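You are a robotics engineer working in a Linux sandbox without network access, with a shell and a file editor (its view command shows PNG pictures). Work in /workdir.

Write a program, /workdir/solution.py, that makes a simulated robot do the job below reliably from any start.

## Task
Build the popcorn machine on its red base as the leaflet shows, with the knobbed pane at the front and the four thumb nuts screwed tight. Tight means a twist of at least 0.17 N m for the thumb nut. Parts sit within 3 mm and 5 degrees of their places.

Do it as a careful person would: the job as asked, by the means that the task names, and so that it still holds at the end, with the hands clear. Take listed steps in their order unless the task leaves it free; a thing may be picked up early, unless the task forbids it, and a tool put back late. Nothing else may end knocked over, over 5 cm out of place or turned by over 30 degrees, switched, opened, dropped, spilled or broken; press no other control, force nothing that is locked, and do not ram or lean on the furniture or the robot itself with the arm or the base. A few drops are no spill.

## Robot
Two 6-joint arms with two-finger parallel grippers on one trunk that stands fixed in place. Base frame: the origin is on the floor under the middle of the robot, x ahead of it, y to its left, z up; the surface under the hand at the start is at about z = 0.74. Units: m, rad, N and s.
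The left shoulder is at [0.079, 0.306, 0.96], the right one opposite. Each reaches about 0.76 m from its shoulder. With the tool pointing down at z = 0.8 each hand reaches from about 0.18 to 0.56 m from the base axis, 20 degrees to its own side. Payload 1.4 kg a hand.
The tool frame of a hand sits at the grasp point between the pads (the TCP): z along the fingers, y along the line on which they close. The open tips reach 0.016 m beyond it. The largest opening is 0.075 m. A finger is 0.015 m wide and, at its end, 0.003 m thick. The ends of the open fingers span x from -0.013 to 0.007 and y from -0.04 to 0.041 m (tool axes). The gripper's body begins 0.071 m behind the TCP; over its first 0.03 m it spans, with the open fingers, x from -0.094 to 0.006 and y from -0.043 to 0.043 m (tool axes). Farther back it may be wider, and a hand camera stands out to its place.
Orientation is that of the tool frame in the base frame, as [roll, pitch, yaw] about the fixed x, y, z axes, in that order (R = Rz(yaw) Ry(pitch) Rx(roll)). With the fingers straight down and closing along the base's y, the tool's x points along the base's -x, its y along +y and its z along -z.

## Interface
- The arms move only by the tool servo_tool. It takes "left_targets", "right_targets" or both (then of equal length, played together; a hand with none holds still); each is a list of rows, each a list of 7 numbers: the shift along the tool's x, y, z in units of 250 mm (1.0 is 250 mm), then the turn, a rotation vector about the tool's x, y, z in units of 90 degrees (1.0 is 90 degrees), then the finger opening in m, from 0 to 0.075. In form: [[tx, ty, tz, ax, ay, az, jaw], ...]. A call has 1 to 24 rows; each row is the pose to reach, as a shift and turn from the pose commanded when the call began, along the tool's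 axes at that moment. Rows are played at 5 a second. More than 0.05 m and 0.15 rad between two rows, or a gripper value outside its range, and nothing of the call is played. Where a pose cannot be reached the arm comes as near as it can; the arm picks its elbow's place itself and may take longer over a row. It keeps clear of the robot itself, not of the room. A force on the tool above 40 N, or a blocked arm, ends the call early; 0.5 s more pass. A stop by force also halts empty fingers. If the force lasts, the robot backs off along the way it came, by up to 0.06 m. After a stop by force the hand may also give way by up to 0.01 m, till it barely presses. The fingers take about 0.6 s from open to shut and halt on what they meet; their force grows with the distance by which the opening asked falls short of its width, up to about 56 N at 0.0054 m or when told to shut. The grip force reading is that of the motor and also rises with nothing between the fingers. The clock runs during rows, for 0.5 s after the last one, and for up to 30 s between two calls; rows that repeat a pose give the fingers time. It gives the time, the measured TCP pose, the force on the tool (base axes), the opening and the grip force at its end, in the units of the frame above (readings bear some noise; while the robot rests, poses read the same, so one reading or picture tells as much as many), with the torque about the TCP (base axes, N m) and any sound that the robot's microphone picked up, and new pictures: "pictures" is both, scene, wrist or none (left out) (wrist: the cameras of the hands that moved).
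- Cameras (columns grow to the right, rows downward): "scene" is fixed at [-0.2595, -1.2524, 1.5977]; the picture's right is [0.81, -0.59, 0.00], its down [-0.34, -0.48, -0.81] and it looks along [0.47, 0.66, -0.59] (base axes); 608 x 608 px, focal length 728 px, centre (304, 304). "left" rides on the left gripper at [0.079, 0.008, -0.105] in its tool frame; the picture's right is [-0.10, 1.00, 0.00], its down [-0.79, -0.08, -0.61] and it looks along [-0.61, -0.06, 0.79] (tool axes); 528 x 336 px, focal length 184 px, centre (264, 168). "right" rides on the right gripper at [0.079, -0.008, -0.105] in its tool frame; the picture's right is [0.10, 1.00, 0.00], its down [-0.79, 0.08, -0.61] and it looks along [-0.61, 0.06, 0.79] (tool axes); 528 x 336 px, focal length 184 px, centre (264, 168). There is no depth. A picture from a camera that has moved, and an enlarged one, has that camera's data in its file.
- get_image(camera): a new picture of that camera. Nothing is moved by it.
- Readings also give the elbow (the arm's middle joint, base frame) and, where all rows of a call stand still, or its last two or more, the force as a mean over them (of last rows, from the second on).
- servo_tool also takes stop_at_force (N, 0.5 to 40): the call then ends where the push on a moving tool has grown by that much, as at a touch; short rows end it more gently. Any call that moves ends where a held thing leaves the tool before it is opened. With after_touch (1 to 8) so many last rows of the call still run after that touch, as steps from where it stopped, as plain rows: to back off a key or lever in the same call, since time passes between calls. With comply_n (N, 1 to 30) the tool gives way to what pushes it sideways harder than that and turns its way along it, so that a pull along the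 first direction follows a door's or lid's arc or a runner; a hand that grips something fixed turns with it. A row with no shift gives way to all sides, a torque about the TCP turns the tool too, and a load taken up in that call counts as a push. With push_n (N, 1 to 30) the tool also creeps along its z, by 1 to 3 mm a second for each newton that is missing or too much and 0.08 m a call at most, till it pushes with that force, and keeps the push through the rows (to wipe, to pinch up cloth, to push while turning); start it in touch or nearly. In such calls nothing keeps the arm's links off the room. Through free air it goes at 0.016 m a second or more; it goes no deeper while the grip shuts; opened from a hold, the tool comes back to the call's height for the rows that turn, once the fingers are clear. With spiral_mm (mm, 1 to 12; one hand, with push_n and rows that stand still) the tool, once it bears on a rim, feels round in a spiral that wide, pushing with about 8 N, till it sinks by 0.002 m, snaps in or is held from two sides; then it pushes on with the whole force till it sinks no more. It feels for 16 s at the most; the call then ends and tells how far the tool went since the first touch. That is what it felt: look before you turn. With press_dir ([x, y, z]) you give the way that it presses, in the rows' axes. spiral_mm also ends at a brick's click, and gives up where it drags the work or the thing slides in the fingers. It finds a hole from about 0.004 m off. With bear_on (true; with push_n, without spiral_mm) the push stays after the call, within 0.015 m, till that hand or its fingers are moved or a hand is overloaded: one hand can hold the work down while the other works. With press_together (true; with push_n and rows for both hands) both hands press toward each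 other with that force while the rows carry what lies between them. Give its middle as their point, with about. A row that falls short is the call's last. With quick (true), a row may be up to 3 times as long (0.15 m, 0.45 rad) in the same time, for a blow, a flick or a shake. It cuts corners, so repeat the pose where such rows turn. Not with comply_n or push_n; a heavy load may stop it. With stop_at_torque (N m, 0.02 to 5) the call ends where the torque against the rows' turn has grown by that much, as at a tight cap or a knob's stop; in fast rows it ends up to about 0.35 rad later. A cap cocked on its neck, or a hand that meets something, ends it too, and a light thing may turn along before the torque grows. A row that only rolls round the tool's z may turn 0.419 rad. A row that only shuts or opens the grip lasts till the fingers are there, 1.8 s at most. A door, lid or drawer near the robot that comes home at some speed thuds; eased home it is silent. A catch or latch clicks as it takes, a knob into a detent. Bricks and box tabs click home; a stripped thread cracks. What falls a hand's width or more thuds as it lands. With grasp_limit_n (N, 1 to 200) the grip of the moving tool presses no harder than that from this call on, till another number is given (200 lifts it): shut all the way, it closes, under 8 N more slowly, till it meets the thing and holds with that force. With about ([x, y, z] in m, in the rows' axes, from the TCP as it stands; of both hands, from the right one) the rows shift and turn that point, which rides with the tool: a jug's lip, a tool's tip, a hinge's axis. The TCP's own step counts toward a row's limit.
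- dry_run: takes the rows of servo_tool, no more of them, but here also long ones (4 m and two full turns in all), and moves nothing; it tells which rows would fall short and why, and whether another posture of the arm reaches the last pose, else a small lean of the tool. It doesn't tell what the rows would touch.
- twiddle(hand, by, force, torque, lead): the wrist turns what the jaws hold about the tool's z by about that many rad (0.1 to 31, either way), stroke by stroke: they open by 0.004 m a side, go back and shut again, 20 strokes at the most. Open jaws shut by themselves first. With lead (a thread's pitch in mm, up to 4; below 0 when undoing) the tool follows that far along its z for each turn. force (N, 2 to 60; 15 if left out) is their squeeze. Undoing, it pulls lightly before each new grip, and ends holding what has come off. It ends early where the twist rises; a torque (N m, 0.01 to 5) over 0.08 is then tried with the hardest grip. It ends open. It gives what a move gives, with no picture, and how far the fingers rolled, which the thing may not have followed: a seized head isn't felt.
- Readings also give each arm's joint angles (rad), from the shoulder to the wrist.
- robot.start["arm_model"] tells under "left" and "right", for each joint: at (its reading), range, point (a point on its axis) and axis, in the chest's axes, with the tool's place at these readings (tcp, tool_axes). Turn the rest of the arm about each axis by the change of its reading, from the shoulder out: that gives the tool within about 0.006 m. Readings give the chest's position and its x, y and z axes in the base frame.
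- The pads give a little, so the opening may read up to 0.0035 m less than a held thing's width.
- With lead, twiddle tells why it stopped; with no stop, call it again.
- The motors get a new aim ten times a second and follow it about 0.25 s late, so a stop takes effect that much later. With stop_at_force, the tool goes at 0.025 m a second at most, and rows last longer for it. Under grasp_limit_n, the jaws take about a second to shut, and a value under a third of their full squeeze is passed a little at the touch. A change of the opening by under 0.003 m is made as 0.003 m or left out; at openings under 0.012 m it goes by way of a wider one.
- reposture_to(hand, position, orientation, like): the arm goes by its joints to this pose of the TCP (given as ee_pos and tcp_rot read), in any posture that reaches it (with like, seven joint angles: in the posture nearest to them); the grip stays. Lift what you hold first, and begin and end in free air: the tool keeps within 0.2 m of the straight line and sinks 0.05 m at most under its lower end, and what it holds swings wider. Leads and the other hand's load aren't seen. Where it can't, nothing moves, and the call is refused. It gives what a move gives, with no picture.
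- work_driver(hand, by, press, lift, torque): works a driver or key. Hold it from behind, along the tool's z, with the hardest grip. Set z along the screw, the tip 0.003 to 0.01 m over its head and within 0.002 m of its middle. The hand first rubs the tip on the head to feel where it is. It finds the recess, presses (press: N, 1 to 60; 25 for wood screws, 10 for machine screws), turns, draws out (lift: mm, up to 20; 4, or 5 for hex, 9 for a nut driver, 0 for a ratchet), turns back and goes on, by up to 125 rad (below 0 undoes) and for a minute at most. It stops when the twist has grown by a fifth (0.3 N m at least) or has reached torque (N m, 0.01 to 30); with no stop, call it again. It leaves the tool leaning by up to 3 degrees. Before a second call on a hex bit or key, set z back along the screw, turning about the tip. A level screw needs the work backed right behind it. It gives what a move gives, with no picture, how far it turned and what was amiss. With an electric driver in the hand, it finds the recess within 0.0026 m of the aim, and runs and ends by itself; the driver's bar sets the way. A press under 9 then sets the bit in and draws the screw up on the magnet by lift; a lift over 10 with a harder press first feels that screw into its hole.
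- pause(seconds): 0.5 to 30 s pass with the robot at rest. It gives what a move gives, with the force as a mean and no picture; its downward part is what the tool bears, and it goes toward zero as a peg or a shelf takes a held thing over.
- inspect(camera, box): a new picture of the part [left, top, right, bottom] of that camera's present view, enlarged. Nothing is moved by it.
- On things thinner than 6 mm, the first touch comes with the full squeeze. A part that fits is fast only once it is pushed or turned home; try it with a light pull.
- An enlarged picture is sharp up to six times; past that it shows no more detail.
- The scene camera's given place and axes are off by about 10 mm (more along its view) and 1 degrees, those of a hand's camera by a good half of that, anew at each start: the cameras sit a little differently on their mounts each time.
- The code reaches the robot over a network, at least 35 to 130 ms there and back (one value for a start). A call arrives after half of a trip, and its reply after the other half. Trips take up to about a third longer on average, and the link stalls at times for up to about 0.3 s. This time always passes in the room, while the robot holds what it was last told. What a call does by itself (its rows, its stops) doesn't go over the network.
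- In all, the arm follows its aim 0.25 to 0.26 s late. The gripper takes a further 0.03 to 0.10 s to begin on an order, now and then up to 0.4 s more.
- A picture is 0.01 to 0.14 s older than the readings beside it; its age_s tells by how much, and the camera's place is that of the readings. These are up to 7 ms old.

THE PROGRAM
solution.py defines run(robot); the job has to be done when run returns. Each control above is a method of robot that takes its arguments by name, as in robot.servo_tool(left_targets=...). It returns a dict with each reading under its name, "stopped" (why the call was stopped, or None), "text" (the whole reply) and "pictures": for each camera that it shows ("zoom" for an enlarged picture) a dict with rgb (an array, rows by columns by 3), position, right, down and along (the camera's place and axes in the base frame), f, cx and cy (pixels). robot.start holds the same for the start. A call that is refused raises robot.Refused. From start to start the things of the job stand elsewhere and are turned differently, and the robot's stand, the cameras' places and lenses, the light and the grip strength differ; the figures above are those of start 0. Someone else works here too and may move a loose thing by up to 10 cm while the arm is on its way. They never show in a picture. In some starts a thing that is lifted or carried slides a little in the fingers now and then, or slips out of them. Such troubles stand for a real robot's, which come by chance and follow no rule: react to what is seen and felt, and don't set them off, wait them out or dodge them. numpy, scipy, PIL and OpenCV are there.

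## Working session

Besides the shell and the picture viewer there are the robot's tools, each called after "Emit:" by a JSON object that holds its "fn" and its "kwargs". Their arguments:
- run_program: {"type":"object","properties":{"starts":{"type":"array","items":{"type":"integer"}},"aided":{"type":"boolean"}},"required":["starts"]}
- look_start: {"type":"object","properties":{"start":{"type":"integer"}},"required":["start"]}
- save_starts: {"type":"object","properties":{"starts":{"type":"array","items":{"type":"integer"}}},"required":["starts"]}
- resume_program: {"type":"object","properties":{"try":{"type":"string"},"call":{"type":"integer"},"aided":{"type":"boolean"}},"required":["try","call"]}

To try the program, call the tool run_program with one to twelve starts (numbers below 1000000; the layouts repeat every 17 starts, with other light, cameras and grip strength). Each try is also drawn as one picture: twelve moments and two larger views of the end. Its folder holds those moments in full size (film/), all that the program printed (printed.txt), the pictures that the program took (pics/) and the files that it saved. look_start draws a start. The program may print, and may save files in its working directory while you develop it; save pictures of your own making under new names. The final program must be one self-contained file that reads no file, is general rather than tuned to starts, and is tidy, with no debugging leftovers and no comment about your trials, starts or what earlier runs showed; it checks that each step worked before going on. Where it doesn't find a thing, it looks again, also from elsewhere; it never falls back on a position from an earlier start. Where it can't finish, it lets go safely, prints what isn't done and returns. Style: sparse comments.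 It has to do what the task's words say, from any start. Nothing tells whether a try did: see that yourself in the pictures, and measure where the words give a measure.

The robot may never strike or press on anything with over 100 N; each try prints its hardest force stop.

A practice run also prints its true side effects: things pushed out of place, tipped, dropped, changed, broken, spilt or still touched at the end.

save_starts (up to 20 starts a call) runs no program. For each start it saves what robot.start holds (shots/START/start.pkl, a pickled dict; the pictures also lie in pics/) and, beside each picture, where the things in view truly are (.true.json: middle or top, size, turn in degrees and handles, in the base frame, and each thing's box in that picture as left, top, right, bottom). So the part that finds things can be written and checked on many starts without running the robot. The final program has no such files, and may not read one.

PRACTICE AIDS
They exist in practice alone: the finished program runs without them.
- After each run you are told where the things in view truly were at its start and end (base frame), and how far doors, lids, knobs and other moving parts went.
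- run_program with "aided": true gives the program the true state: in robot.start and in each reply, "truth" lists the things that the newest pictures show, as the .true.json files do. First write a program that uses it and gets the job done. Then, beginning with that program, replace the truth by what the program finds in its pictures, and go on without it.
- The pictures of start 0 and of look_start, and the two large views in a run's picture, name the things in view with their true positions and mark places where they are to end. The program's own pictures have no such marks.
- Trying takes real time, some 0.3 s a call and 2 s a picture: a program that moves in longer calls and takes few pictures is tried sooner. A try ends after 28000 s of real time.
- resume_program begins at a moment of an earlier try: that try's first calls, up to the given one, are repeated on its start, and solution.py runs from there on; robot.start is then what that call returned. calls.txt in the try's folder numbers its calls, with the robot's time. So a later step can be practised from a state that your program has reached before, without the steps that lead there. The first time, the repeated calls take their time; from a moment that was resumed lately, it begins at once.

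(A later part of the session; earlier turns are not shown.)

View /workdir/tmp/x.png

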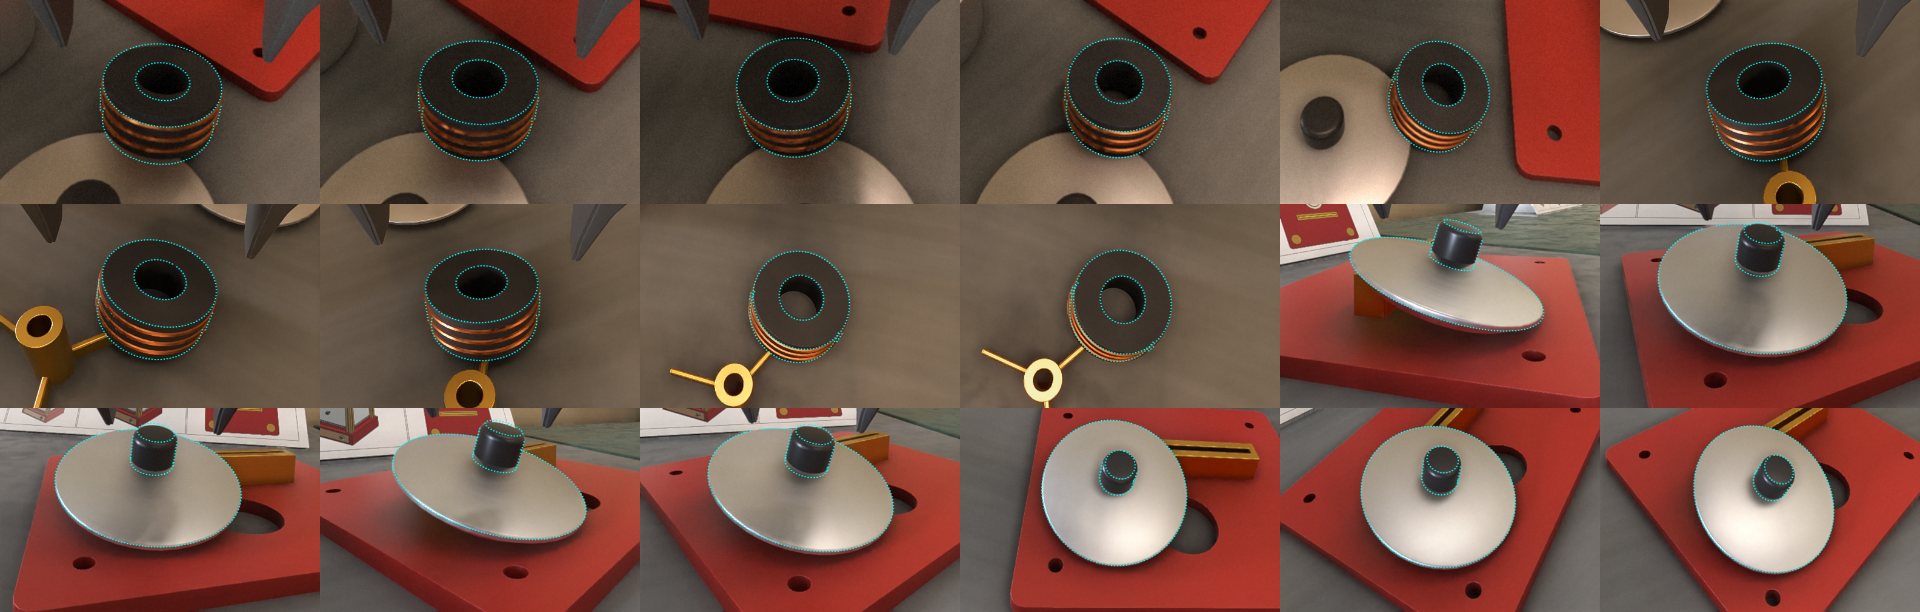

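```bash
cd /workdir && ls && du -sh . && wc -l src/*.py
```

```text
__pycache__
build.sh
dev
final.py
pics
runs
shots
solution.py
src
src_bak12
src_bak13
src_bak14
src_bak15
start0
tmp
3.7G	.
   181 src/10_geometry.py
   258 src/20_shapes.py
   186 src/30_vision.py
   185 src/40_arm.py
   138 src/50_world.py
    52 src/60_survey.py
   111 src/62_search.py
   100 src/64_kinds.py
   187 src/70_scene.py
   225 src/74_handling.py
   302 src/76_moving.py
   210 src/78_assembly.py
   114 src/79_screwing.py
   235 src/80_job.py
  2484 total
```

```bash
cd /workdir && cat src/74_handling.py
```

```text
# ---------------------------------------------------------------- looking, picking up and putting down

STEADY = spread_of(3, 4)
NUDGED = spread_of((6, 6, 2), (6, 6, 80))
PERCHED = spread_of((6, 6, 5), (90, 90, 80))
GRIPPED = spread_of((4, 0.8, 4), (12, 80, 12))
LIFT, BACK = 0.04, 0.055
LOW_PARTS = ('pan', 'heater', 'pot', 'stirrer', 'lid', 'roof', 'nut', 'cup')


def up(height):
    return pose(np.asarray(height)[..., None] * Z)


def spun(angle):
    return upright((0, 0, 0), angle)


def turned(T, period):
    """All poses that are as good as T for a shape with this symmetry."""
    return T @ spun(np.arange(0, 2 * PI - 1e-6, period or PI / 12))


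def around(point, size):
    return point + grid(*[(-size, size)] * 3).T


def in_hand(thing):
    """Where a held thing is expected, centred and square between the pads, and how far it may be from there."""
    hand, pinch = thing.carrier.pose(), thing.local @ thing.grip
    T = hand @ pose(-pinch[1, 3] * Y) @ about(pinch[:3, 3], np.cross(pinch[:3, 1], Y)) @ thing.local
    carry = lever(T[:3, 3] - hand[:3, 3]) @ np.kron(np.eye(2), hand[:3, :3])
    return T, carry @ GRIPPED @ carry.T + spread_of(0, (0, 0, 150 * (thing.name == 'stirrer')))


def slips(thing):
    """Poses to which a held thing may have slid or swung between the pads."""
    hand = thing.carrier.pose()
    return [up(-drop) @ about(hand[:3, 3], swing * hand[:3, 1]) @ in_hand(thing)[0]
            for swing in (0, 0.2, -0.2, 0.45, -0.45) for drop in (0.008, 0.016, 0.024, 0.034) if drop < thing.shape.hull[:, 2].max() / 2]


def edge_on(thing, eyes):
    """How much too flat an angle these eyes have on a plate, to make it out."""
    ways = unit(apply(inv(thing.pose()), eyes) - thing.shape.hull.mean(0))
    return (0.55 - abs(ways[..., 1])).clip(0) * bool(thing.kind and thing.kind.passable)


def cheapest(costs, count):
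    return np.unravel_index(np.argsort(costs, None)[:min(count, np.isfinite(costs).sum())], costs.shape)


def taking(T, grips):
    at = T @ grips
    return np.stack([at @ up(-BACK), at @ up(-BACK / 2), at, up(LIFT) @ at], -3)


def giving(T, grips, depth):
    at = T @ grips
    return np.stack([up(depth + 0.02) @ at, up(depth / 2) @ at, at, at @ up(-0.035)], -3)


class Handling(Scene):
    """Looks at single parts, picks them up and lets them go."""

    def match(self, views, prior, spread, others=(), least=0.38):
        """The best fit near the prior, or else near other poses; None if the pictures do not show the thing."""
        best, bar = None, -1
        starts = [prior, prior, *nudge(prior, self.random.multivariate_normal(np.zeros(6), spread, 3)), *others]
        for k, T in enumerate(starts):
            found = fit(views, T, spread, 50) if k else fit(views, T, spread / 4, 20)
            worth = merit(found, prior if k < 5 else T, spread) - 0.04 * (k > 0) - 0.04 * (k >= 5)
            if worth > bar and found[1] > least and colour_match(views[0], found[0]) > 0.1:
                best, bar = found, worth
            if k and best and best[1] > 0.62:
                break
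        seen(views, (best or found)[0], prior, best[1] if best else 0)
        return best

    def blind(self, arm, thing):
        return edge_on(thing, (arm.pose() @ arm.mount)[:3, 3]) > 0.33

    def touching(self, thing):
        """The things on or against which a low, loose part may have fallen."""
        if thing.carrier or thing.name not in LOW_PARTS:
            return []
        return [other for other in self.things if other is not thing and other.distance(thing.points()[::6]).min() < 0.008]

    def perches(self, thing):
        """Poses, near its present one, in which a part rests level or aslant on the things that it touches."""
        T, hull = thing.pose(), thing.shape.hull
        heading, tilt = np.c_[[0, 0], grid(degrees(0, 315, 45), (0.2, 0.35))]
        poses = about(apply(T, thing.kind.level * Z), turn(2, heading) @ X * tilt[:, None]) @ upright(T[:3, 3], yaw_of(T))
        poses = up(self.table - apply(poses, hull)[..., 2].min(1))[:, None] @ up(np.arange(0, 0.05, 0.002)) @ poses[:, None]
        free = np.min([other.distance(apply(poses, hull)).min(-1) for other in self.touching(thing)], 0) > -0.002
        return poses[np.arange(len(poses)), free.argmax(1)]

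    def look(self, arm, thing, spread=NUDGED):
        """Move the thing's estimate to where the arm's camera shows it; False if it does not."""
        if self.blind(arm, thing):
            return False
        pictures, prior, others = [arm.close_up(thing.points(0.015))], thing.pose(), ()
        if isinstance(thing.carrier, Arm):
            prior, spread = in_hand(thing)
            spread, others = spread + (arm is not thing.carrier) * 2 * STEADY, slips(thing)
        elif self.doubt and self.touching(thing) and not thing.lies():
            spread, others = spread + PERCHED, self.perches(thing)
        racked = thing.kind.passable and thing.carrier is None
        found = self.match(self.views(thing.shape, pictures, thing), prior, spread, others, 0.3 if racked else 0.38)
        if found:
            thing.put(found[0], thing.carrier)
        return bool(found)

    def view(self, arm, thing, points, distance=0.24, across=0 * Z, ahead=()):
        """Take the camera to where it looks down on points of a thing, across a given line and out of the other arm's way."""
        draw, target, screens = self.random.uniform, points.mean(0), self.screens(arm, thing)
        pitch, far = draw(-0.4, 1.0, 3000), draw(0.95, 2.0, 3000) ** 2
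        T = viewpoints(arm, target, far * distance, bearing(arm, target) + draw(-1.2, 1.2, 3000), pitch, draw(-0.8, 0.8, 3000))
        q, eyes = arm.joints(T)[0], (T @ arm.mount)[:, :3, 3]
        costs = 0.5 * (self.effort(arm, T[:, None]) + pitch) + 0.2 * norm(q - arm.q, axis=1) + 1.5 * far
        costs += 2 * (unit(eyes - target) @ across) ** 2 + 6 * edge_on(thing, eyes + thing.points().mean(0) - target)
        (ranked,), best = cheapest(costs, 3000), []
        while len(ranked) and len(best) < 60:
            some, ranked = ranked[:100], ranked[100:]
            balls = arm.balls(q[some], arm.jaw)
            room = np.min([self.apart(arm, *balls, theirs) for theirs in (self.other(arm).q, *ahead)], 0)
            best += list(some[(self.clearance(arm, q[some], arm.jaw) > 0.035) & (room > 0.055)])
        if not best:
            raise Trouble('no view for the %s arm' % arm.name)
        hidden = np.array([1 - unhidden(points, eye, screens).mean() for eye in eyes[best]])
        k = np.argmin(costs[best] + 3 * hidden + draw(0, self.doubt, len(best)))
        log('view', arm.name, *(round(float(v[k]), 2) for v in (far[best] * distance, pitch[best], hidden, edge_on(thing, eyes[best]))))
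        self.travel(arm, q[best[k]])

    def effort(self, arm, tools):
        """How awkward each run of tool poses is; infinite if out of reach."""
        q, room = arm.joints(tools)
        room = room.min(-1)
        return np.where(room > 0.03, 0.05 / room.clip(0.01) + 0.08 * (q[..., 4:] ** 2).sum(-1).mean(-1), np.inf)

    def crowding(self, arm, tools, jaw, skip=(), extra=()):
        """A cost for each run of tool poses that passes close to things; infinite if the hand would touch."""
        q, least = arm.joints(tools)[0], np.zeros(0)
        if len(q):
            least = self.clearance(arm, q.reshape(-1, 6), jaw, skip, partner=False, extra=extra).reshape(q.shape[:-1]).min(-1)
        return np.where(least > 0.0002, 0.002 / (least.clip(0) + 0.003), np.inf)

    def grasp(self, arm, thing, grip):
        """Close the hand on a thing, with the tool at this pose in the thing's frame."""
        kind = thing.kind
        arm.jaw = kind.opening
        near = inv(grip) @ up(0.018) @ grip if thing is self.base else up(-0.018)
        stages = (up(-BACK), NUDGED), (near, STEADY + NUDGED / 16)
        if kind.passable:
            self.view(arm, thing, thing.points()[::6], 0.2)
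            if not self.look(arm, thing, NUDGED + spread_of(0, 15)):
                raise Lost(thing)
        self.travel(arm, arm.joints(thing.pose() @ grip @ up(-BACK))[0])
        for standoff, spread in stages:
            arm.reach(thing.pose() @ grip @ standoff, 0.004)
            if kind.passable:
                continue
            before = thing.pose()
            if not self.look(arm, thing, spread):
                arm.line(before @ grip @ up(-BACK))
                raise Lost(thing)
            if norm(diff(thing.pose() @ grip, before @ grip)[:3]) > 0.003:
                arm.reach(thing.pose() @ grip @ standoff, 0.004)
        arm.reach(thing.pose() @ grip, 0.0025, 0.006)
        arm.grip(0, 6, grasp_limit_n=kind.squeeze)
        log('gap', thing.name, round(arm.gap * 1000, 1))
        if not kind.least < arm.gap < kind.width + 0.004:
            arm.grip(kind.opening)
            arm.line(arm.pose() @ up(-BACK))
            raise Lost(thing)
        thing.put(thing.pose(), arm)
        thing.grip, arm.held = grip, thing
        thing.put(in_hand(thing)[0], arm)

    def check_hold(self, arm):
        """See how the thing lies in the hand; True if it has shifted there."""
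        thing, before = arm.held, arm.held.pose()
        self.look(arm, thing)
        return norm(diff(thing.pose(), before)[:3]) > 0.005

    def pick(self, arm, thing, grip, lift=LIFT):
        """Grasp a thing and lift it; where it sticks fast, it is let go again."""
        self.rest(self.other(arm))
        if arm.held is thing:
            return
        carrier = thing.carrier
        self.grasp(arm, thing, grip)
        thing.home = thing.pose()
        for _ in range(3):
            try:
                arm.reach(up(lift) @ thing.home @ inv(thing.local), 0.005)
            except Trouble:
                if not arm.held or (thing.pose() - thing.home)[2, 3] > 0.025:
                    raise
                arm.line(thing.home @ inv(thing.local), 0.004)
                self.let_go(arm, carrier)
                raise Lost(thing)
            if not self.check_hold(arm):
                break

    def let_go(self, arm, carrier=None, slack=0.01, back=0.035):
        thing = arm.held
        if thing.carrier is arm:
            thing.put(thing.pose(), carrier)
        arm.held, arm.sag = None, 0 * arm.sag
        arm.send([arm.q] * 4, arm.gap + slack)
        arm.line(arm.pose() @ up(-back))

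    def set_down(self, arm, T):
        thing = arm.held
        self.travel(arm, arm.joints(up(LIFT) @ T @ inv(thing.local))[0])
        self.check_hold(arm)
        arm.reach(up(0.01) @ T @ inv(thing.local), 0.003)
        arm.line(up(-0.002) @ T @ inv(thing.local), 0.004, force=-1.5 * Z, at=thing.local[:3, 3])
        self.let_go(arm, slack=0.02, back=BACK)
        thing.put(pose((thing.pose() - T)[:3, 3] * (1, 1, 0)) @ T)
```

```bash
cd /workdir && cat src/80_job.py
```

```text
# ---------------------------------------------------------------- the job

ATTEMPTS = 12
SMALL = ('heater', 'pot', 'stirrer', 'lid', 'nut', 'cup')
SETBACKS = (Trouble, ValueError, IndexError)


def clear_enough(thing, score):
    """Whether a score from the search means that the thing is there; small parts score low."""
    return score > {'nut': 0.15, 'stirrer': 0.18, 'heater': 0.2}.get(thing.name, 0.25)


class Job(Screwing):
    """Goes through the leaflet, checking each step and recovering from setbacks."""

    def seat(self, goal, depth):
        """Fit the held part at its goal, which lies this far below where it first meets its seat."""
        thing, rim = self.right.held, up(depth) @ goal
        self.approach(rim, depth)
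        for attempt in range(4):
            if thing.name == 'post':
                started = self.tuck(rim, attempt)
            elif thing.kind.passable:
                started = self.slot(rim, attempt)
            else:
                aside = 0.0025 * (attempt > 0) * turn(2, 2.1 * attempt + 5 * self.doubt) @ X
                over = up(-0.004) @ self.hover(pose(aside + 0.004 * Z) @ rim)
                started = not self.mates or self.settle(over, 0.003)
            if started and self.sink(pose(self.lean(goal[:3, 3]) * (thing.name != 'roof')) @ goal, 1 if thing.kind.level > 0.06 else 4):
                return
            self.bear(between(self.where(), up(0.008) @ rim, 4 + int(depth / 0.01)))
        raise Trouble('the %s did not go in' % thing.name)

    def misfit(self, thing, goal):
        """How far a part on the base is from its goal; under 1 will do."""
        middle = thing.shape.hull[:, 2].max() / 2 * Z
        shift = (apply(thing.local, middle) - apply(goal, middle) - self.lean(apply(goal, middle))) @ goal[:3, :3]
        askew = wrap(yaw_of(inv(goal) @ thing.local), thing.shape.period) if thing.shape.period and thing.name != 'stirrer' else 0
        play = (7, 4.5) if thing.kind.passable else {'lid': 2.7, 'nut': 7}.get(thing.name, 4.5)
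        return max(norm(shift[:2] / play) / MM, shift[2] / (0.003 if self.mates or thing.name == 'post' else 0.002), -shift[2] / 0.005,
                   norm(thing.local[:2, 2]) / (0.02 if thing.name == 'pan' else 0.09), abs(askew) / (0.2 if thing.name == 'post' else 0.07))

    def sits(self, thing, goal):
        """Whether a part has come to rest at its goal; before saying no, both cameras look again from new places."""
        for again in (False, True):
            for arm in (self.right, self.left) * again:
                self.rest(self.left)
                self.view(arm, thing, thing.points()[::6], 0.2)
            try:
                self.sight(thing)
            except Lost:
                if again:
                    raise
                continue
            log('PLACED', thing.name, diff(thing.local, goal) * 1000, round(self.misfit(thing, goal), 2))
            if self.misfit(thing, goal) < 1:
                return True
        return False

    def install(self, thing, goal, depth):
        if thing.name == 'nut':
            if thing.carrier is not self.base or not thing.turns or norm(diff(thing.local, goal)[:2]) > 0.008:
                self.fetch(thing, turned(up(0.005) @ goal, 0), depth, self.stroke_costs(goal))
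                self.start_nut(goal, depth)
            self.tighten(thing, goal)
        elif thing.carrier is not self.base or self.misfit(thing, goal) > 1:
            goal = self.fetch(thing, turned(goal, thing.shape.period), depth)
            self.seat(goal, depth)
            self.let_go(self.right, self.base)
        if thing.turns < RUN_DOWN and not self.sits(thing, goal):
            raise Trouble('the %s does not sit right' % thing.name)
        thing.fitted, thing.goal = True, goal
        thing.local = pose((thing.local - goal)[:3, 3] * (1, 1, 0) * (thing.name in ('roof', 'nut'))) @ goal
        self.rest(self.left)

    def back_off(self):
        for arm in sorted((self.left, self.right), key=lambda arm: bool(arm.held)):
            arm.sag = arm.sag * bool(arm.held)
            for _ in range(6 if arm.held else 2):
                if self.clearance(arm, arm.q, arm.gap, load=arm.held and (arm.held, arm.held.local))[0] > 0.012:
                    break
                arm.line(up(0.03) @ arm.pose() if arm.held else arm.pose() @ up(-0.03))

    def nearest_first(self, place):
        return sorted((self.left, self.right), key=lambda arm: norm(place - shoulder(arm.side)))

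    def confirm(self, thing, T):
        """Take a close look at a loose thing that may be at T, and see how it lies; False if it is not there."""
        before = thing.carrier, thing.local
        thing.put(T)
        for arm in self.nearest_first(T[:3, 3]):
            try:
                self.view(arm, thing, thing.points()[::6], 0.16)
            except Trouble:
                continue
            picture = arm.close_up(thing.points(0.025))
            shot('posture_%d' % Spy.n, picture)
            score, seen_at = Survey(self, [picture]).locate(thing)
            if clear_enough(thing, score) and thing.distance(apply(seen_at, thing.shape.hull)).min() < 0.005:
                thing.put(seen_at)
                return True
            self.rest(arm)
            break
        thing.carrier, thing.local = before
        return False

    def search(self, thing):
        """Look for a thing where it was, then round about there, then all over the table."""
        place, pictures, wrong = thing.pose()[:3, 3], [], []
        if thing.carrier is None:
            place = np.r_[place[:2], self.table]
        arms = self.nearest_first(place)
        for arm in arms:
            self.rest(arm)
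            arm.jaw = arm.jaw if arm.held else OPEN
        for arm in arms:
            try:
                self.view(arm, thing, around(place + 0.05 * Z, 0.03), 0.28)
            except Trouble:
                continue
            pictures.append(arm.close_up(around(place, 0.13)))
            shot('lost_%d' % Spy.n, pictures[-1])
            shown = self.look(arm, thing, 2 * NUDGED)
            self.rest(arm)
            if shown and thing.name in TUMBLERS and thing.carrier is None:
                self.confirm(thing, thing.pose())
            if shown:
                return
        for shift in (None, 0, 0.15):
            for arm in arms * (shift is not None):
                pictures += self.sweep(arm, shift)
                self.rest(arm)
            for _ in range(2):
                score, T = Survey(self, pictures).locate(thing, wrong)
                if clear_enough(thing, score) and T[2, 2] > 0.9 and thing.name not in TUMBLERS:
                    return thing.put(T)
                if score < 0.07 or thing.kind.passable:
                    break
                if self.confirm(thing, T):
                    return
                wrong.append(Thing('wrong place', thing.shape, T))
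        raise Trouble('the %s was not found again' % thing.name)

    def refind(self, thing):
        if isinstance(thing.carrier, Arm):
            self.travel(thing.carrier, thing.carrier.joints(up(0.02) @ thing.carrier.pose())[0])
            return
        if thing.dropped:
            below = upright((*thing.pose()[:2, 3], self.table + thing.kind.floor), yaw_of(thing.pose()))
            thing.local, thing.dropped = thing.home if norm((below - thing.home)[:2, 3]) < 0.02 else below, False
        self.search(thing)
        heap = [other for other in self.things if other.name in SMALL and other.carrier is None and other.distance(thing.points()).min() < 0.01]
        for other in heap * (len(heap) > 1):
            self.confirm(other, other.pose())
            log('heap', other.name, other.pose()[:3, 3] * 1000, other.pose()[2, 2])

    def persist(self, action, *arguments):
        """Carry a step through, getting clear and looking again whenever it fails."""
        lost = None
        for attempt in range(ATTEMPTS):
            self.doubt = min(0.2 * attempt, 0.8)
            try:
                if attempt:
                    self.back_off()
                if lost:
                    self.refind(lost)
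                    lost = None
                return action(*arguments)
            except (*SETBACKS, self.right.robot.Refused) as trouble:
                log('TROUBLE', trouble, where_from(self))
                print('Setback:', trouble)
                lost, last = getattr(trouble, 'thing', lost), trouble
        raise Trouble(last)

    def steps(self):
        """The leaflet's steps: part, its place on the base (mm), its turn, and how deep it goes in (mm)."""
        for name, z, depth in (('pan', -4, 58.5), ('heater', -0.8, 55), ('pot', 20.5, 34), ('stirrer', 24.6, 30), ('lid', 64.5, 4)):
            if min(self.take_costs(arm, self.named(name)[0]).min() for arm in (self.left, self.right)) == np.inf:
                self.persist(self.bring_base)
            yield name, (0, 0, z), 0, depth
        self.persist(self.bring_base)
        self.persist(self.keep_in_reach, self.named('roof')[0], up(0.13), 0.017)
        sockets = sorted(SOCKETS, key=lambda at: -norm(apply(self.base.pose(), np.r_[at, 0] * MM) - shoulder(-1)))
        yield from (('post', (*at, -27), 0, 27) for at in sockets)
        yield from (('narrow pane', (way * sockets[0][0], 0, 0), PI / 2, 130) for way in (1, -1))
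        yield from (('wide pane', (0, 65, 0), 0, 130), ('knobbed pane', (0, -65, 0), 0, 130), ('roof', (0, 0, 130), 0, 17))
        yield from (('nut', (*at, 138), 0, 9) for at in sockets)
        yield from (('cup', (0, 36, 119.7), 0, 18.3), ('sign', (0, -10, 143), 0, 15))

    def step(self, name, at, yaw, depth):
        thing = min((thing for thing in self.named(name) if not thing.fitted),
                    key=lambda thing: (name == 'nut' and min(self.take_costs(self.right, thing).min(), self.take_costs(self.left, thing).min() + 1),
                                       thing.pose()[0, 3]))
        goal = upright(np.array(at) * MM, yaw)
        self.mates = [mate for mate in self.things if mate.fitted and mate.name in WOBBLE
                      and mate.distance(apply(self.base.pose() @ goal, thing.shape.hull)).min() < 0.011]
        if name == 'nut':
            self.mates = [*self.named('roof'), Thing('stud', stud_shape(), goal, self.base)]
        self.persist(self.install, thing, goal, depth * MM)

    def put_back(self, arm):
        """Set a held thing down where it was taken, or failing that on whatever is below it."""
        if arm.held and self.doubt < 0.3:
            self.rest(self.other(arm))
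            self.set_down(arm, arm.held.home)
        elif arm.held:
            arm.line(up(self.table - arm.held.points()[:, 2].min()) @ arm.pose(), 0.005, stop_at_force=8)
            self.let_go(arm)

    def withdraw(self):
        """Put down whatever is still held and take both hands away."""
        for action in (self.put_back, self.rest):
            for arm in (self.left, self.right):
                try:
                    self.persist(action, arm)
                except Trouble as trouble:
                    print('While withdrawing:', trouble)


def run(robot):
    job = Job(robot)
    try:
        job.learn()
        for step in job.steps():
            job.step(*step)
    except (*SETBACKS, robot.Refused) as trouble:
        print('Stopped:', trouble)
    job.withdraw()
    left = [thing.name for thing in job.things if thing.kind and not thing.fitted and thing.name != 'base']
    if left or not job.named('nut'):
        print('Not done:', ', '.join(left) or 'everything')
    else:
        print('The popcorn machine is built.')
```

```bash
cd /workdir && cat src/60_survey.py src/62_search.py src/64_kinds.py
```

```text
# ---------------------------------------------------------------- calibration

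def whitener(covariance):
    return np.linalg.inv(np.linalg.cholesky(covariance))


def find_mount(pictures):
    """The camera's place on the hand, from pictures of the shut and the open fingers."""
    for picture in pictures:
        picture.T = picture.arm.given_mount
    views = [(finger_edges(picture.jaw), picture, ()) for picture in pictures]
    T, score = fit(views, np.eye(4), spread_of(7, 12), 70)[:2]
    return inv(T) @ pictures[0].T, score


def solve_arms(arms, mounts, sightings, base, table):
    """Joint errors and camera mounts that make all sightings of the base agree; gives its pose and the misfits."""
    terms = []
    for picture, T, information in sightings:
        J = jacobian(picture.q, picture.arm.side)
        J[:, :3] += np.cross(J[:, 3:], T[:3, 3] - picture.tool[:3, 3])
        covariance = 1.5 * np.linalg.inv(information + np.eye(6) * 1e4) + J.T @ J * 0.001 ** 2 + np.eye(6) * 0.0001 ** 2
        terms.append((inv(picture.T) @ T, whitener(covariance)))
    seen, weights = map(np.array, zip(*terms))
    q = np.array([picture.q for picture, _, _ in sightings])
    owner = np.array([arms.index(picture.arm) for picture, _, _ in sightings])
    level = upright((*base[:2, 3], table + BASE_TOP), yaw_of(base))

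    def misfits(x):
        out = np.zeros((len(q), 6))
        for k, (arm, own) in enumerate(zip(arms, x[6:].reshape(len(arms), -1))):
            arm.offset, arm.mount, arm.give = own[:6], nudge(arm.given_mount, own[6:12]), GIVE + own[12:18]
            arm.shift = own[18:] + (forward(arm.first, arm.side) - forward(arm.first + arm.offset, arm.side))[:3, 3]
            mine = owner == k
            if mine.any():
                out[mine] = diff(arm.pose(q[mine]) @ arm.mount @ seen[mine], nudge(level, x[:6]))
        return (weights @ out[..., None])[..., 0]

    def residuals(x):
        out = misfits(x)
        out = [(out / np.sqrt(1 + (out ** 2).sum(1, keepdims=True) / 40)).ravel(), x / spread]
        for arm in arms:
            if arm in mounts:
                out.append(diff(inv(arm.mount @ inv(mounts[arm])), np.eye(4)) / ([0.0006, 0.0003, 0.0008] + [0.005, 0.004, 0.006]))
        return np.concatenate(out)

    each = np.r_[12, 10, 10, 45, 30, 45, [6] * 3, [10] * 3, 500 * GIVE + 0.01, 5, 5, 3] * MM
    spread = np.r_[0.1, 0.1, 0.002, 3e-4, 3e-4, 0.5, np.tile(each, len(arms))]
    x = least_squares(residuals, np.zeros(len(spread)), x_scale=spread, max_nfev=30).x
    return nudge(level, x[:6]), norm(misfits(x), axis=1)


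# ---------------------------------------------------------------- finding things on the table

CELL = 0.0025
AREA = np.array([(0.16, -0.84), (0.86, 0.54)])
LYING = spread_of((10, 10, 1.5), (6, 6, 150))
TUMBLED = spread_of((10, 10, 2), (80, 80, 200))
ROUGH = spread_of((20, 20, 15), (40, 40, 150))


def table_grey(pictures, table):
    points = grid(np.arange(0.3, 0.7, 0.01), np.arange(-0.6, 0.4, 0.01), [table]).T
    colours = np.concatenate([p.sample(p.project(points)[None])[0][p.shows(points, hand_screen(p))] for p in pictures])
    return np.median(colours[np.ptp(colours, axis=1) < 0.35 * colours.max(1)], 0)


class Survey:
    """Pictures of the table, seen as maps of edges and colours at any height."""

    def __init__(self, world, pictures):
        self.world, self.pictures, self.maps = world, pictures, {}
        for picture in pictures:
            picture.place()
        self.cells = np.stack(np.meshgrid(*(np.arange(*span, CELL) for span in AREA.T), indexing='ij'), -1)

    def map(self, level):
        if level not in self.maps:
            points = np.dstack([self.cells, np.full(self.cells.shape[:2], self.world.table + level)])
            total, weights = np.zeros((*points.shape[:2], 2 + len(COLOURS))), 1e-6
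            for picture in self.pictures:
                coarse = points[::4, ::4]
                seen = picture.shows(coarse.reshape(-1, 3), hand_screen(picture)).reshape(coarse.shape[:2])
                seen = cv2.resize(cv2.erode(np.uint8(seen), np.ones((2, 2))), points.shape[1::-1], interpolation=cv2.INTER_NEAREST)
                pixels = picture.project(points)
                weight = np.float32(seen / norm(points - picture.T[:3, 3], axis=-1) ** 4)[..., None]
                total = total + weight * np.dstack([edge_field(picture.sample(pixels), 1), colour_scores(picture, pixels)])
                weights = weights + weight
            self.maps[level] = np.float32(total / weights)
        return self.maps[level]

    def propose(self, shape, level, count):
        """Upright poses at which the shape's edges and colours at that level fit the map best."""
        lines = shape.lines[(abs(shape.lines[..., 2] - level) < 0.0035).all(1)]
        lengths = norm(lines[:, 1] - lines[:, 0], axis=1)
        index = np.repeat(np.arange(len(lines)), 1 + (lengths / CELL).astype(int))
        share = (np.arange(len(index)) - np.searchsorted(index, index) + 0.5) / np.bincount(index)[index]
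        points = lines[index, 0] + share[:, None] * (lines[index, 1] - lines[index, 0])
        spots = shape.spots[abs(shape.spots[:, 2] - level) < 0.022]
        radius = norm(np.r_[points, spots[:, :3]][:, :2], axis=1).max()
        half, layers = int(radius / CELL) + 2, self.map(level)
        best, best_yaw = np.full(layers.shape[:2], -1.0), np.zeros(layers.shape[:2])
        for yaw in np.arange(0, shape.period + 1e-6, min(0.2, 0.009 / radius)):
            R, kernel = turn(2, yaw), np.zeros((2 * half + 1, 2 * half + 1, layers.shape[2]), np.float32)
            along = unit(lines[index, 1] - lines[index, 0]) @ R.T
            i, j = (np.round((points @ R.T)[:, :2] / CELL).astype(int) + half).T
            np.add.at(kernel[..., :2], (i, j), doubled(along * (1, -1, 0)) * 2 / len(points))
            i, j = (np.round((spots[:, :3] @ R.T)[:, :2] / CELL).astype(int) + half).T
            np.add.at(kernel, (i, j, 2 + spots[:, 3].astype(int)), 1 / len(spots))
            response = sum(cv2.filter2D(layers[..., k], -1, kernel[..., k], borderType=cv2.BORDER_CONSTANT)
                           for k in range(layers.shape[2]) if kernel[..., k].any())
            best_yaw[response > best] = yaw
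            best = np.maximum(best, response)
        return [upright((*self.cells[i, j], self.world.table), best_yaw[i, j]) for j, i in peaks_of(best, count, 9)]

    def judge(self, shape, T, thing=None, spread=LYING, count=3):
        """The pose fitted in the pictures that show the place best, and how well it looks there."""
        points, ranked = apply(T, shape.hull[::max(1, len(shape.hull) // 40)]), []
        for picture in self.pictures:
            if picture.shows(points).mean() > 0.4:
                screens = hand_screen(picture) + self.world.screens(picture.arm, thing)
                ranked.append((picture.shows(points, screens).mean() ** 2 / norm(picture.T[:3, 3] - T[:3, 3]), picture, screens))
        results = []
        for worth, picture, screens in sorted(ranked, key=lambda item: -item[0])[:count]:
            view = (shape, picture, screens)
            fitted, score = fit([view], T, spread, 50 if spread is ROUGH else 12)[:2]
            results.append((score * colour_match(view, fitted), worth, fitted))
        if not results:
            return 0.0, T
        score = np.average([r[0] for r in results], weights=[r[1] + 1e-6 for r in results])
        return score, max(results, key=lambda r: r[0] * r[1])[2]

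    def vacant(self, T, height, others):
        """Whether none of the others stands at this place or fills it at this height."""
        return all(other.distance(apply(T, [height * Z]))[0] > 0.004 and norm((other.pose() - T)[:2, 3]) > 0.012 * bool(other.kind) for other in others)

    def find(self, kind, spread=LYING, thing=None, fall=None, hints=(), avoid=()):
        """The likeliest place where a thing of this kind stands, or lies after a fall, as (score, pose)."""
        found, rest = [], pose(kind.floor * Z) if fall is None else fall
        outline = Shape(2 * PI if abs(rest[2, 2]) < 0.9 else kind.shape.period).add(kind.shape, rest)
        long = fall is not None and kind.level > 0.1
        turns = 1 if outline.period < 2 * PI else 2 if long or fall is None else 6
        others = [other for other in (*self.world.things, *avoid) if other is not thing]
        # A part that was dropped may have come to rest on a low one.
        lifts = (0, 0.004, 0.008) if thing and not kind.falls else (0,)
        for T in [*hints, *self.propose(outline, kind.level if fall is None else outline.hull[:, 2].max() - 0.003, 30)]:
            lift = next((lift for lift in lifts if self.vacant(T, 0.008 + 0.02 * long + lift, others)), None)
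            if len(found) < 5 * turns and lift is not None:
                found += [self.judge(kind.shape, T @ upright(lift * Z, 2 * PI * k / turns) @ rest, thing, spread) for k in range(turns)]
        return max(found, key=lambda r: r[0], default=(0.0, np.eye(4)))

    def locate(self, thing, avoid=()):
        """Where and how a thing most likely is, as (score, pose)."""
        found = [self.find(thing.kind, LYING if thing.kind.falls else TUMBLED, thing, avoid=avoid)]
        hints = upright((*found[0][1][:2, 3], self.world.table), np.array([0, PI / 6])) if thing.kind.level < 0.1 else ()
        found += [self.find(thing.kind, TUMBLED, thing, fall, hints, avoid) for fall in thing.kind.falls]
        log('locate', thing.name, [(round(score, 2), diff(T, thing.pose())[:3] * 1000) for score, T in found])
        # A nut that is upside down shows all the edges of an upright one, and more.
        score, T = max(found, key=lambda r: r[0] * (1.2 if r[1][2, 2] < -0.9 else 1))
        if thing.name == 'post' and T[2, 2] < 0.5:
            stud, ends = stud_shape(z=15.4, h=17), (T, T @ about(thing.kind.level / 2 * Z, PI * X))
            T = max(ends, key=lambda end: self.judge(stud, end @ pose(thing.kind.level * Z), thing, spread_of(1.5, 10))[0])
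        return score, T
# ---------------------------------------------------------------- the parts and where to grip them

def degrees(first, last, step):
    return np.radians(np.arange(first, last + 1e-6, step))


def astride(top, heading, tilt):
    """Tool poses at the top of a round thing, drawn back as they lean so that the pads stay on it."""
    return tool(top - turn(2, heading) @ X * 0.013 * (tilt[:, None] - 0.2).clip(0), heading, tilt)


def round_grips(z, tilts):
    heading, tilt = grid(degrees(0, 345, 15), tilts)
    return astride(z * MM * Z, heading, tilt), 0.3 * abs(tilt - 0.15)


def flat_grips(points, tilts, headings=(0, PI)):
    index, heading, tilt = grid(range(len(points)), headings, tilts)
    points = np.array(points, float)[index.astype(int)]
    return tool(points[:, :3] * MM, heading, tilt), points[:, 3] + 0.3 * abs(tilt - 0.1)


def wall_grips(radius, z, angles, tilts, cost=0.0):
    poses, costs = flat_grips([(0, radius, z, cost)], tilts)
    return (upright((0, 0, 0), angles)[:, None] @ poses).reshape(-1, 4, 4), np.tile(costs, len(angles))


def joined(*families):
    return tuple(np.concatenate(column) for column in zip(*families))


def toppled(shape, tilt):
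    """The pose of a shape that has tipped by this angle and rests over the origin."""
    hull = shape.hull @ turn(0, tilt).T
    return pose(-np.r_[(hull.min(0) + hull.max(0))[:2] / 2, hull[:, 2].min()], turn(0, tilt))


class Kind:
    """A shape, its level that shows best from above, grips with their costs and the width they close on, and how it may fall."""

    def __init__(self, shape, level, width, grips, floor=0.0, squeeze=200, falls=()):
        self.shape, self.level, self.width, self.floor = shape, level * MM, width * MM, floor * MM
        self.falls = [toppled(shape, np.radians(tilt)) for tilt in falls]
        self.grips, self.costs = grips
        self.opening, self.least = min(self.width + 0.018, OPEN), max(self.width - 0.0065, 0.0008)
        self.squeeze, self.passable = squeeze, level > 60 and width < 5


def plate_grips(a, z, lower):
    """Grips on the top edge of an upright plate, and on its sides at these heights."""
    top = [(x, 0, z, abs(x) / 250) for x in np.linspace(12 - a / 2, a / 2 - 12, 7)]
    sides = [flat_grips([(x, 0, low, 0.4) for low in lower], degrees(45, 105, 15), [heading])
             for x, heading in ((10 - a / 2, 0), (a / 2 - 10, PI))]
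    return joined(flat_grips(top, degrees(-30, 70, 10)), *sides)


def pane_kind(a, knob=False):
    return Kind(pane_shape(a, knob), 129, 3, plate_grips(a, 119, (70, 95, 115)))


def socket_grips():
    walls = [([(i * 94.1, j * 65, -8, 0) for i, j in CORNERS], (-PI / 2, PI / 2)), ([(i * 80, j * 79.1, -8, 0) for i, j in CORNERS], (0, PI))]
    poses, costs = joined(*(flat_grips(points, degrees(14, 34, 10), headings) for points, headings in walls))
    return poses @ pose((-0.0005, 0, -0.016)), costs


def post_grips():
    """Grips across a standing post, and shallow ones for a post that lies on the table."""
    headings = degrees(0, 270, 90)
    shallow, costs = joined(flat_grips([(0, 0, z, 1.5) for z in (60, 80, 100, 120, 140)], degrees(40, 100, 10), headings),
                            flat_grips([(0, 0, z, 2.5) for z in (15, 35)], degrees(70, 130, 15), headings))
    return joined(flat_grips([(0, 0, z, abs(z - 130) / 500) for z in (70, 100, 130, 150)], degrees(-30, 100, 10), headings),
                  (shallow @ pose(-0.0095 * Z), costs))


TILTS = degrees(-20, 50, 10)
KINDS = {
    'base': Kind(base_shape(), 50, 7.8, socket_grips(), floor=50),
    'pan': Kind(pan_shape(), 20, 3, joined(wall_grips(47.5, 22, np.array([0, PI]), TILTS),
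                                           wall_grips(62.5, 22, np.array([1, 3]) * PI / 2, TILTS, 0.2))),
    'heater': Kind(heater_shape(), 22, 51, round_grips(20, TILTS)),
    'pot': Kind(pot_shape(), 48, 4, wall_grips(42.5, 48, degrees(0, 345, 15), TILTS)),
    'stirrer': Kind(stirrer_shape(), 8, 18, round_grips(29, TILTS)),
    'lid': Kind(lid_shape(), 7, 21, round_grips(31, TILTS)),
    'post': Kind(post_shape(), 157, 20, post_grips(), falls=[90]),
    'narrow pane': pane_kind(118),
    'wide pane': pane_kind(148),
    'knobbed pane': pane_kind(148, True),
    'roof': Kind(roof_shape(), 8, 16, flat_grips([(x, -10, 27, abs(x) / 100) for x in (-20, 0, 20)], TILTS)),
    'nut': Kind(nut_shape(), 14, 24.6, round_grips(19.5, TILTS), falls=[90, 180]),
    'cup': Kind(cup_shape(), 42, 40, round_grips(44, TILTS), squeeze=12, falls=[67, 107]),
    'sign': Kind(sign_shape(), 62, 4, plate_grips(110, 56, [48])),
}
RACKS = (
    ('pane rack', pane_rack(), 0.134, [('sign', (0, 0, 13)), ('knobbed pane', (0, 50, 5)), ('narrow pane', (0, 100, 5)),
                                       ('narrow pane', (0, 150, 5)), ('wide pane', (0, 200, 5))]),
    ('post rack', post_rack(), 0.163, [('post', (0, y, 6)) for y in (-90, -30, 30, 90)]),
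)
```

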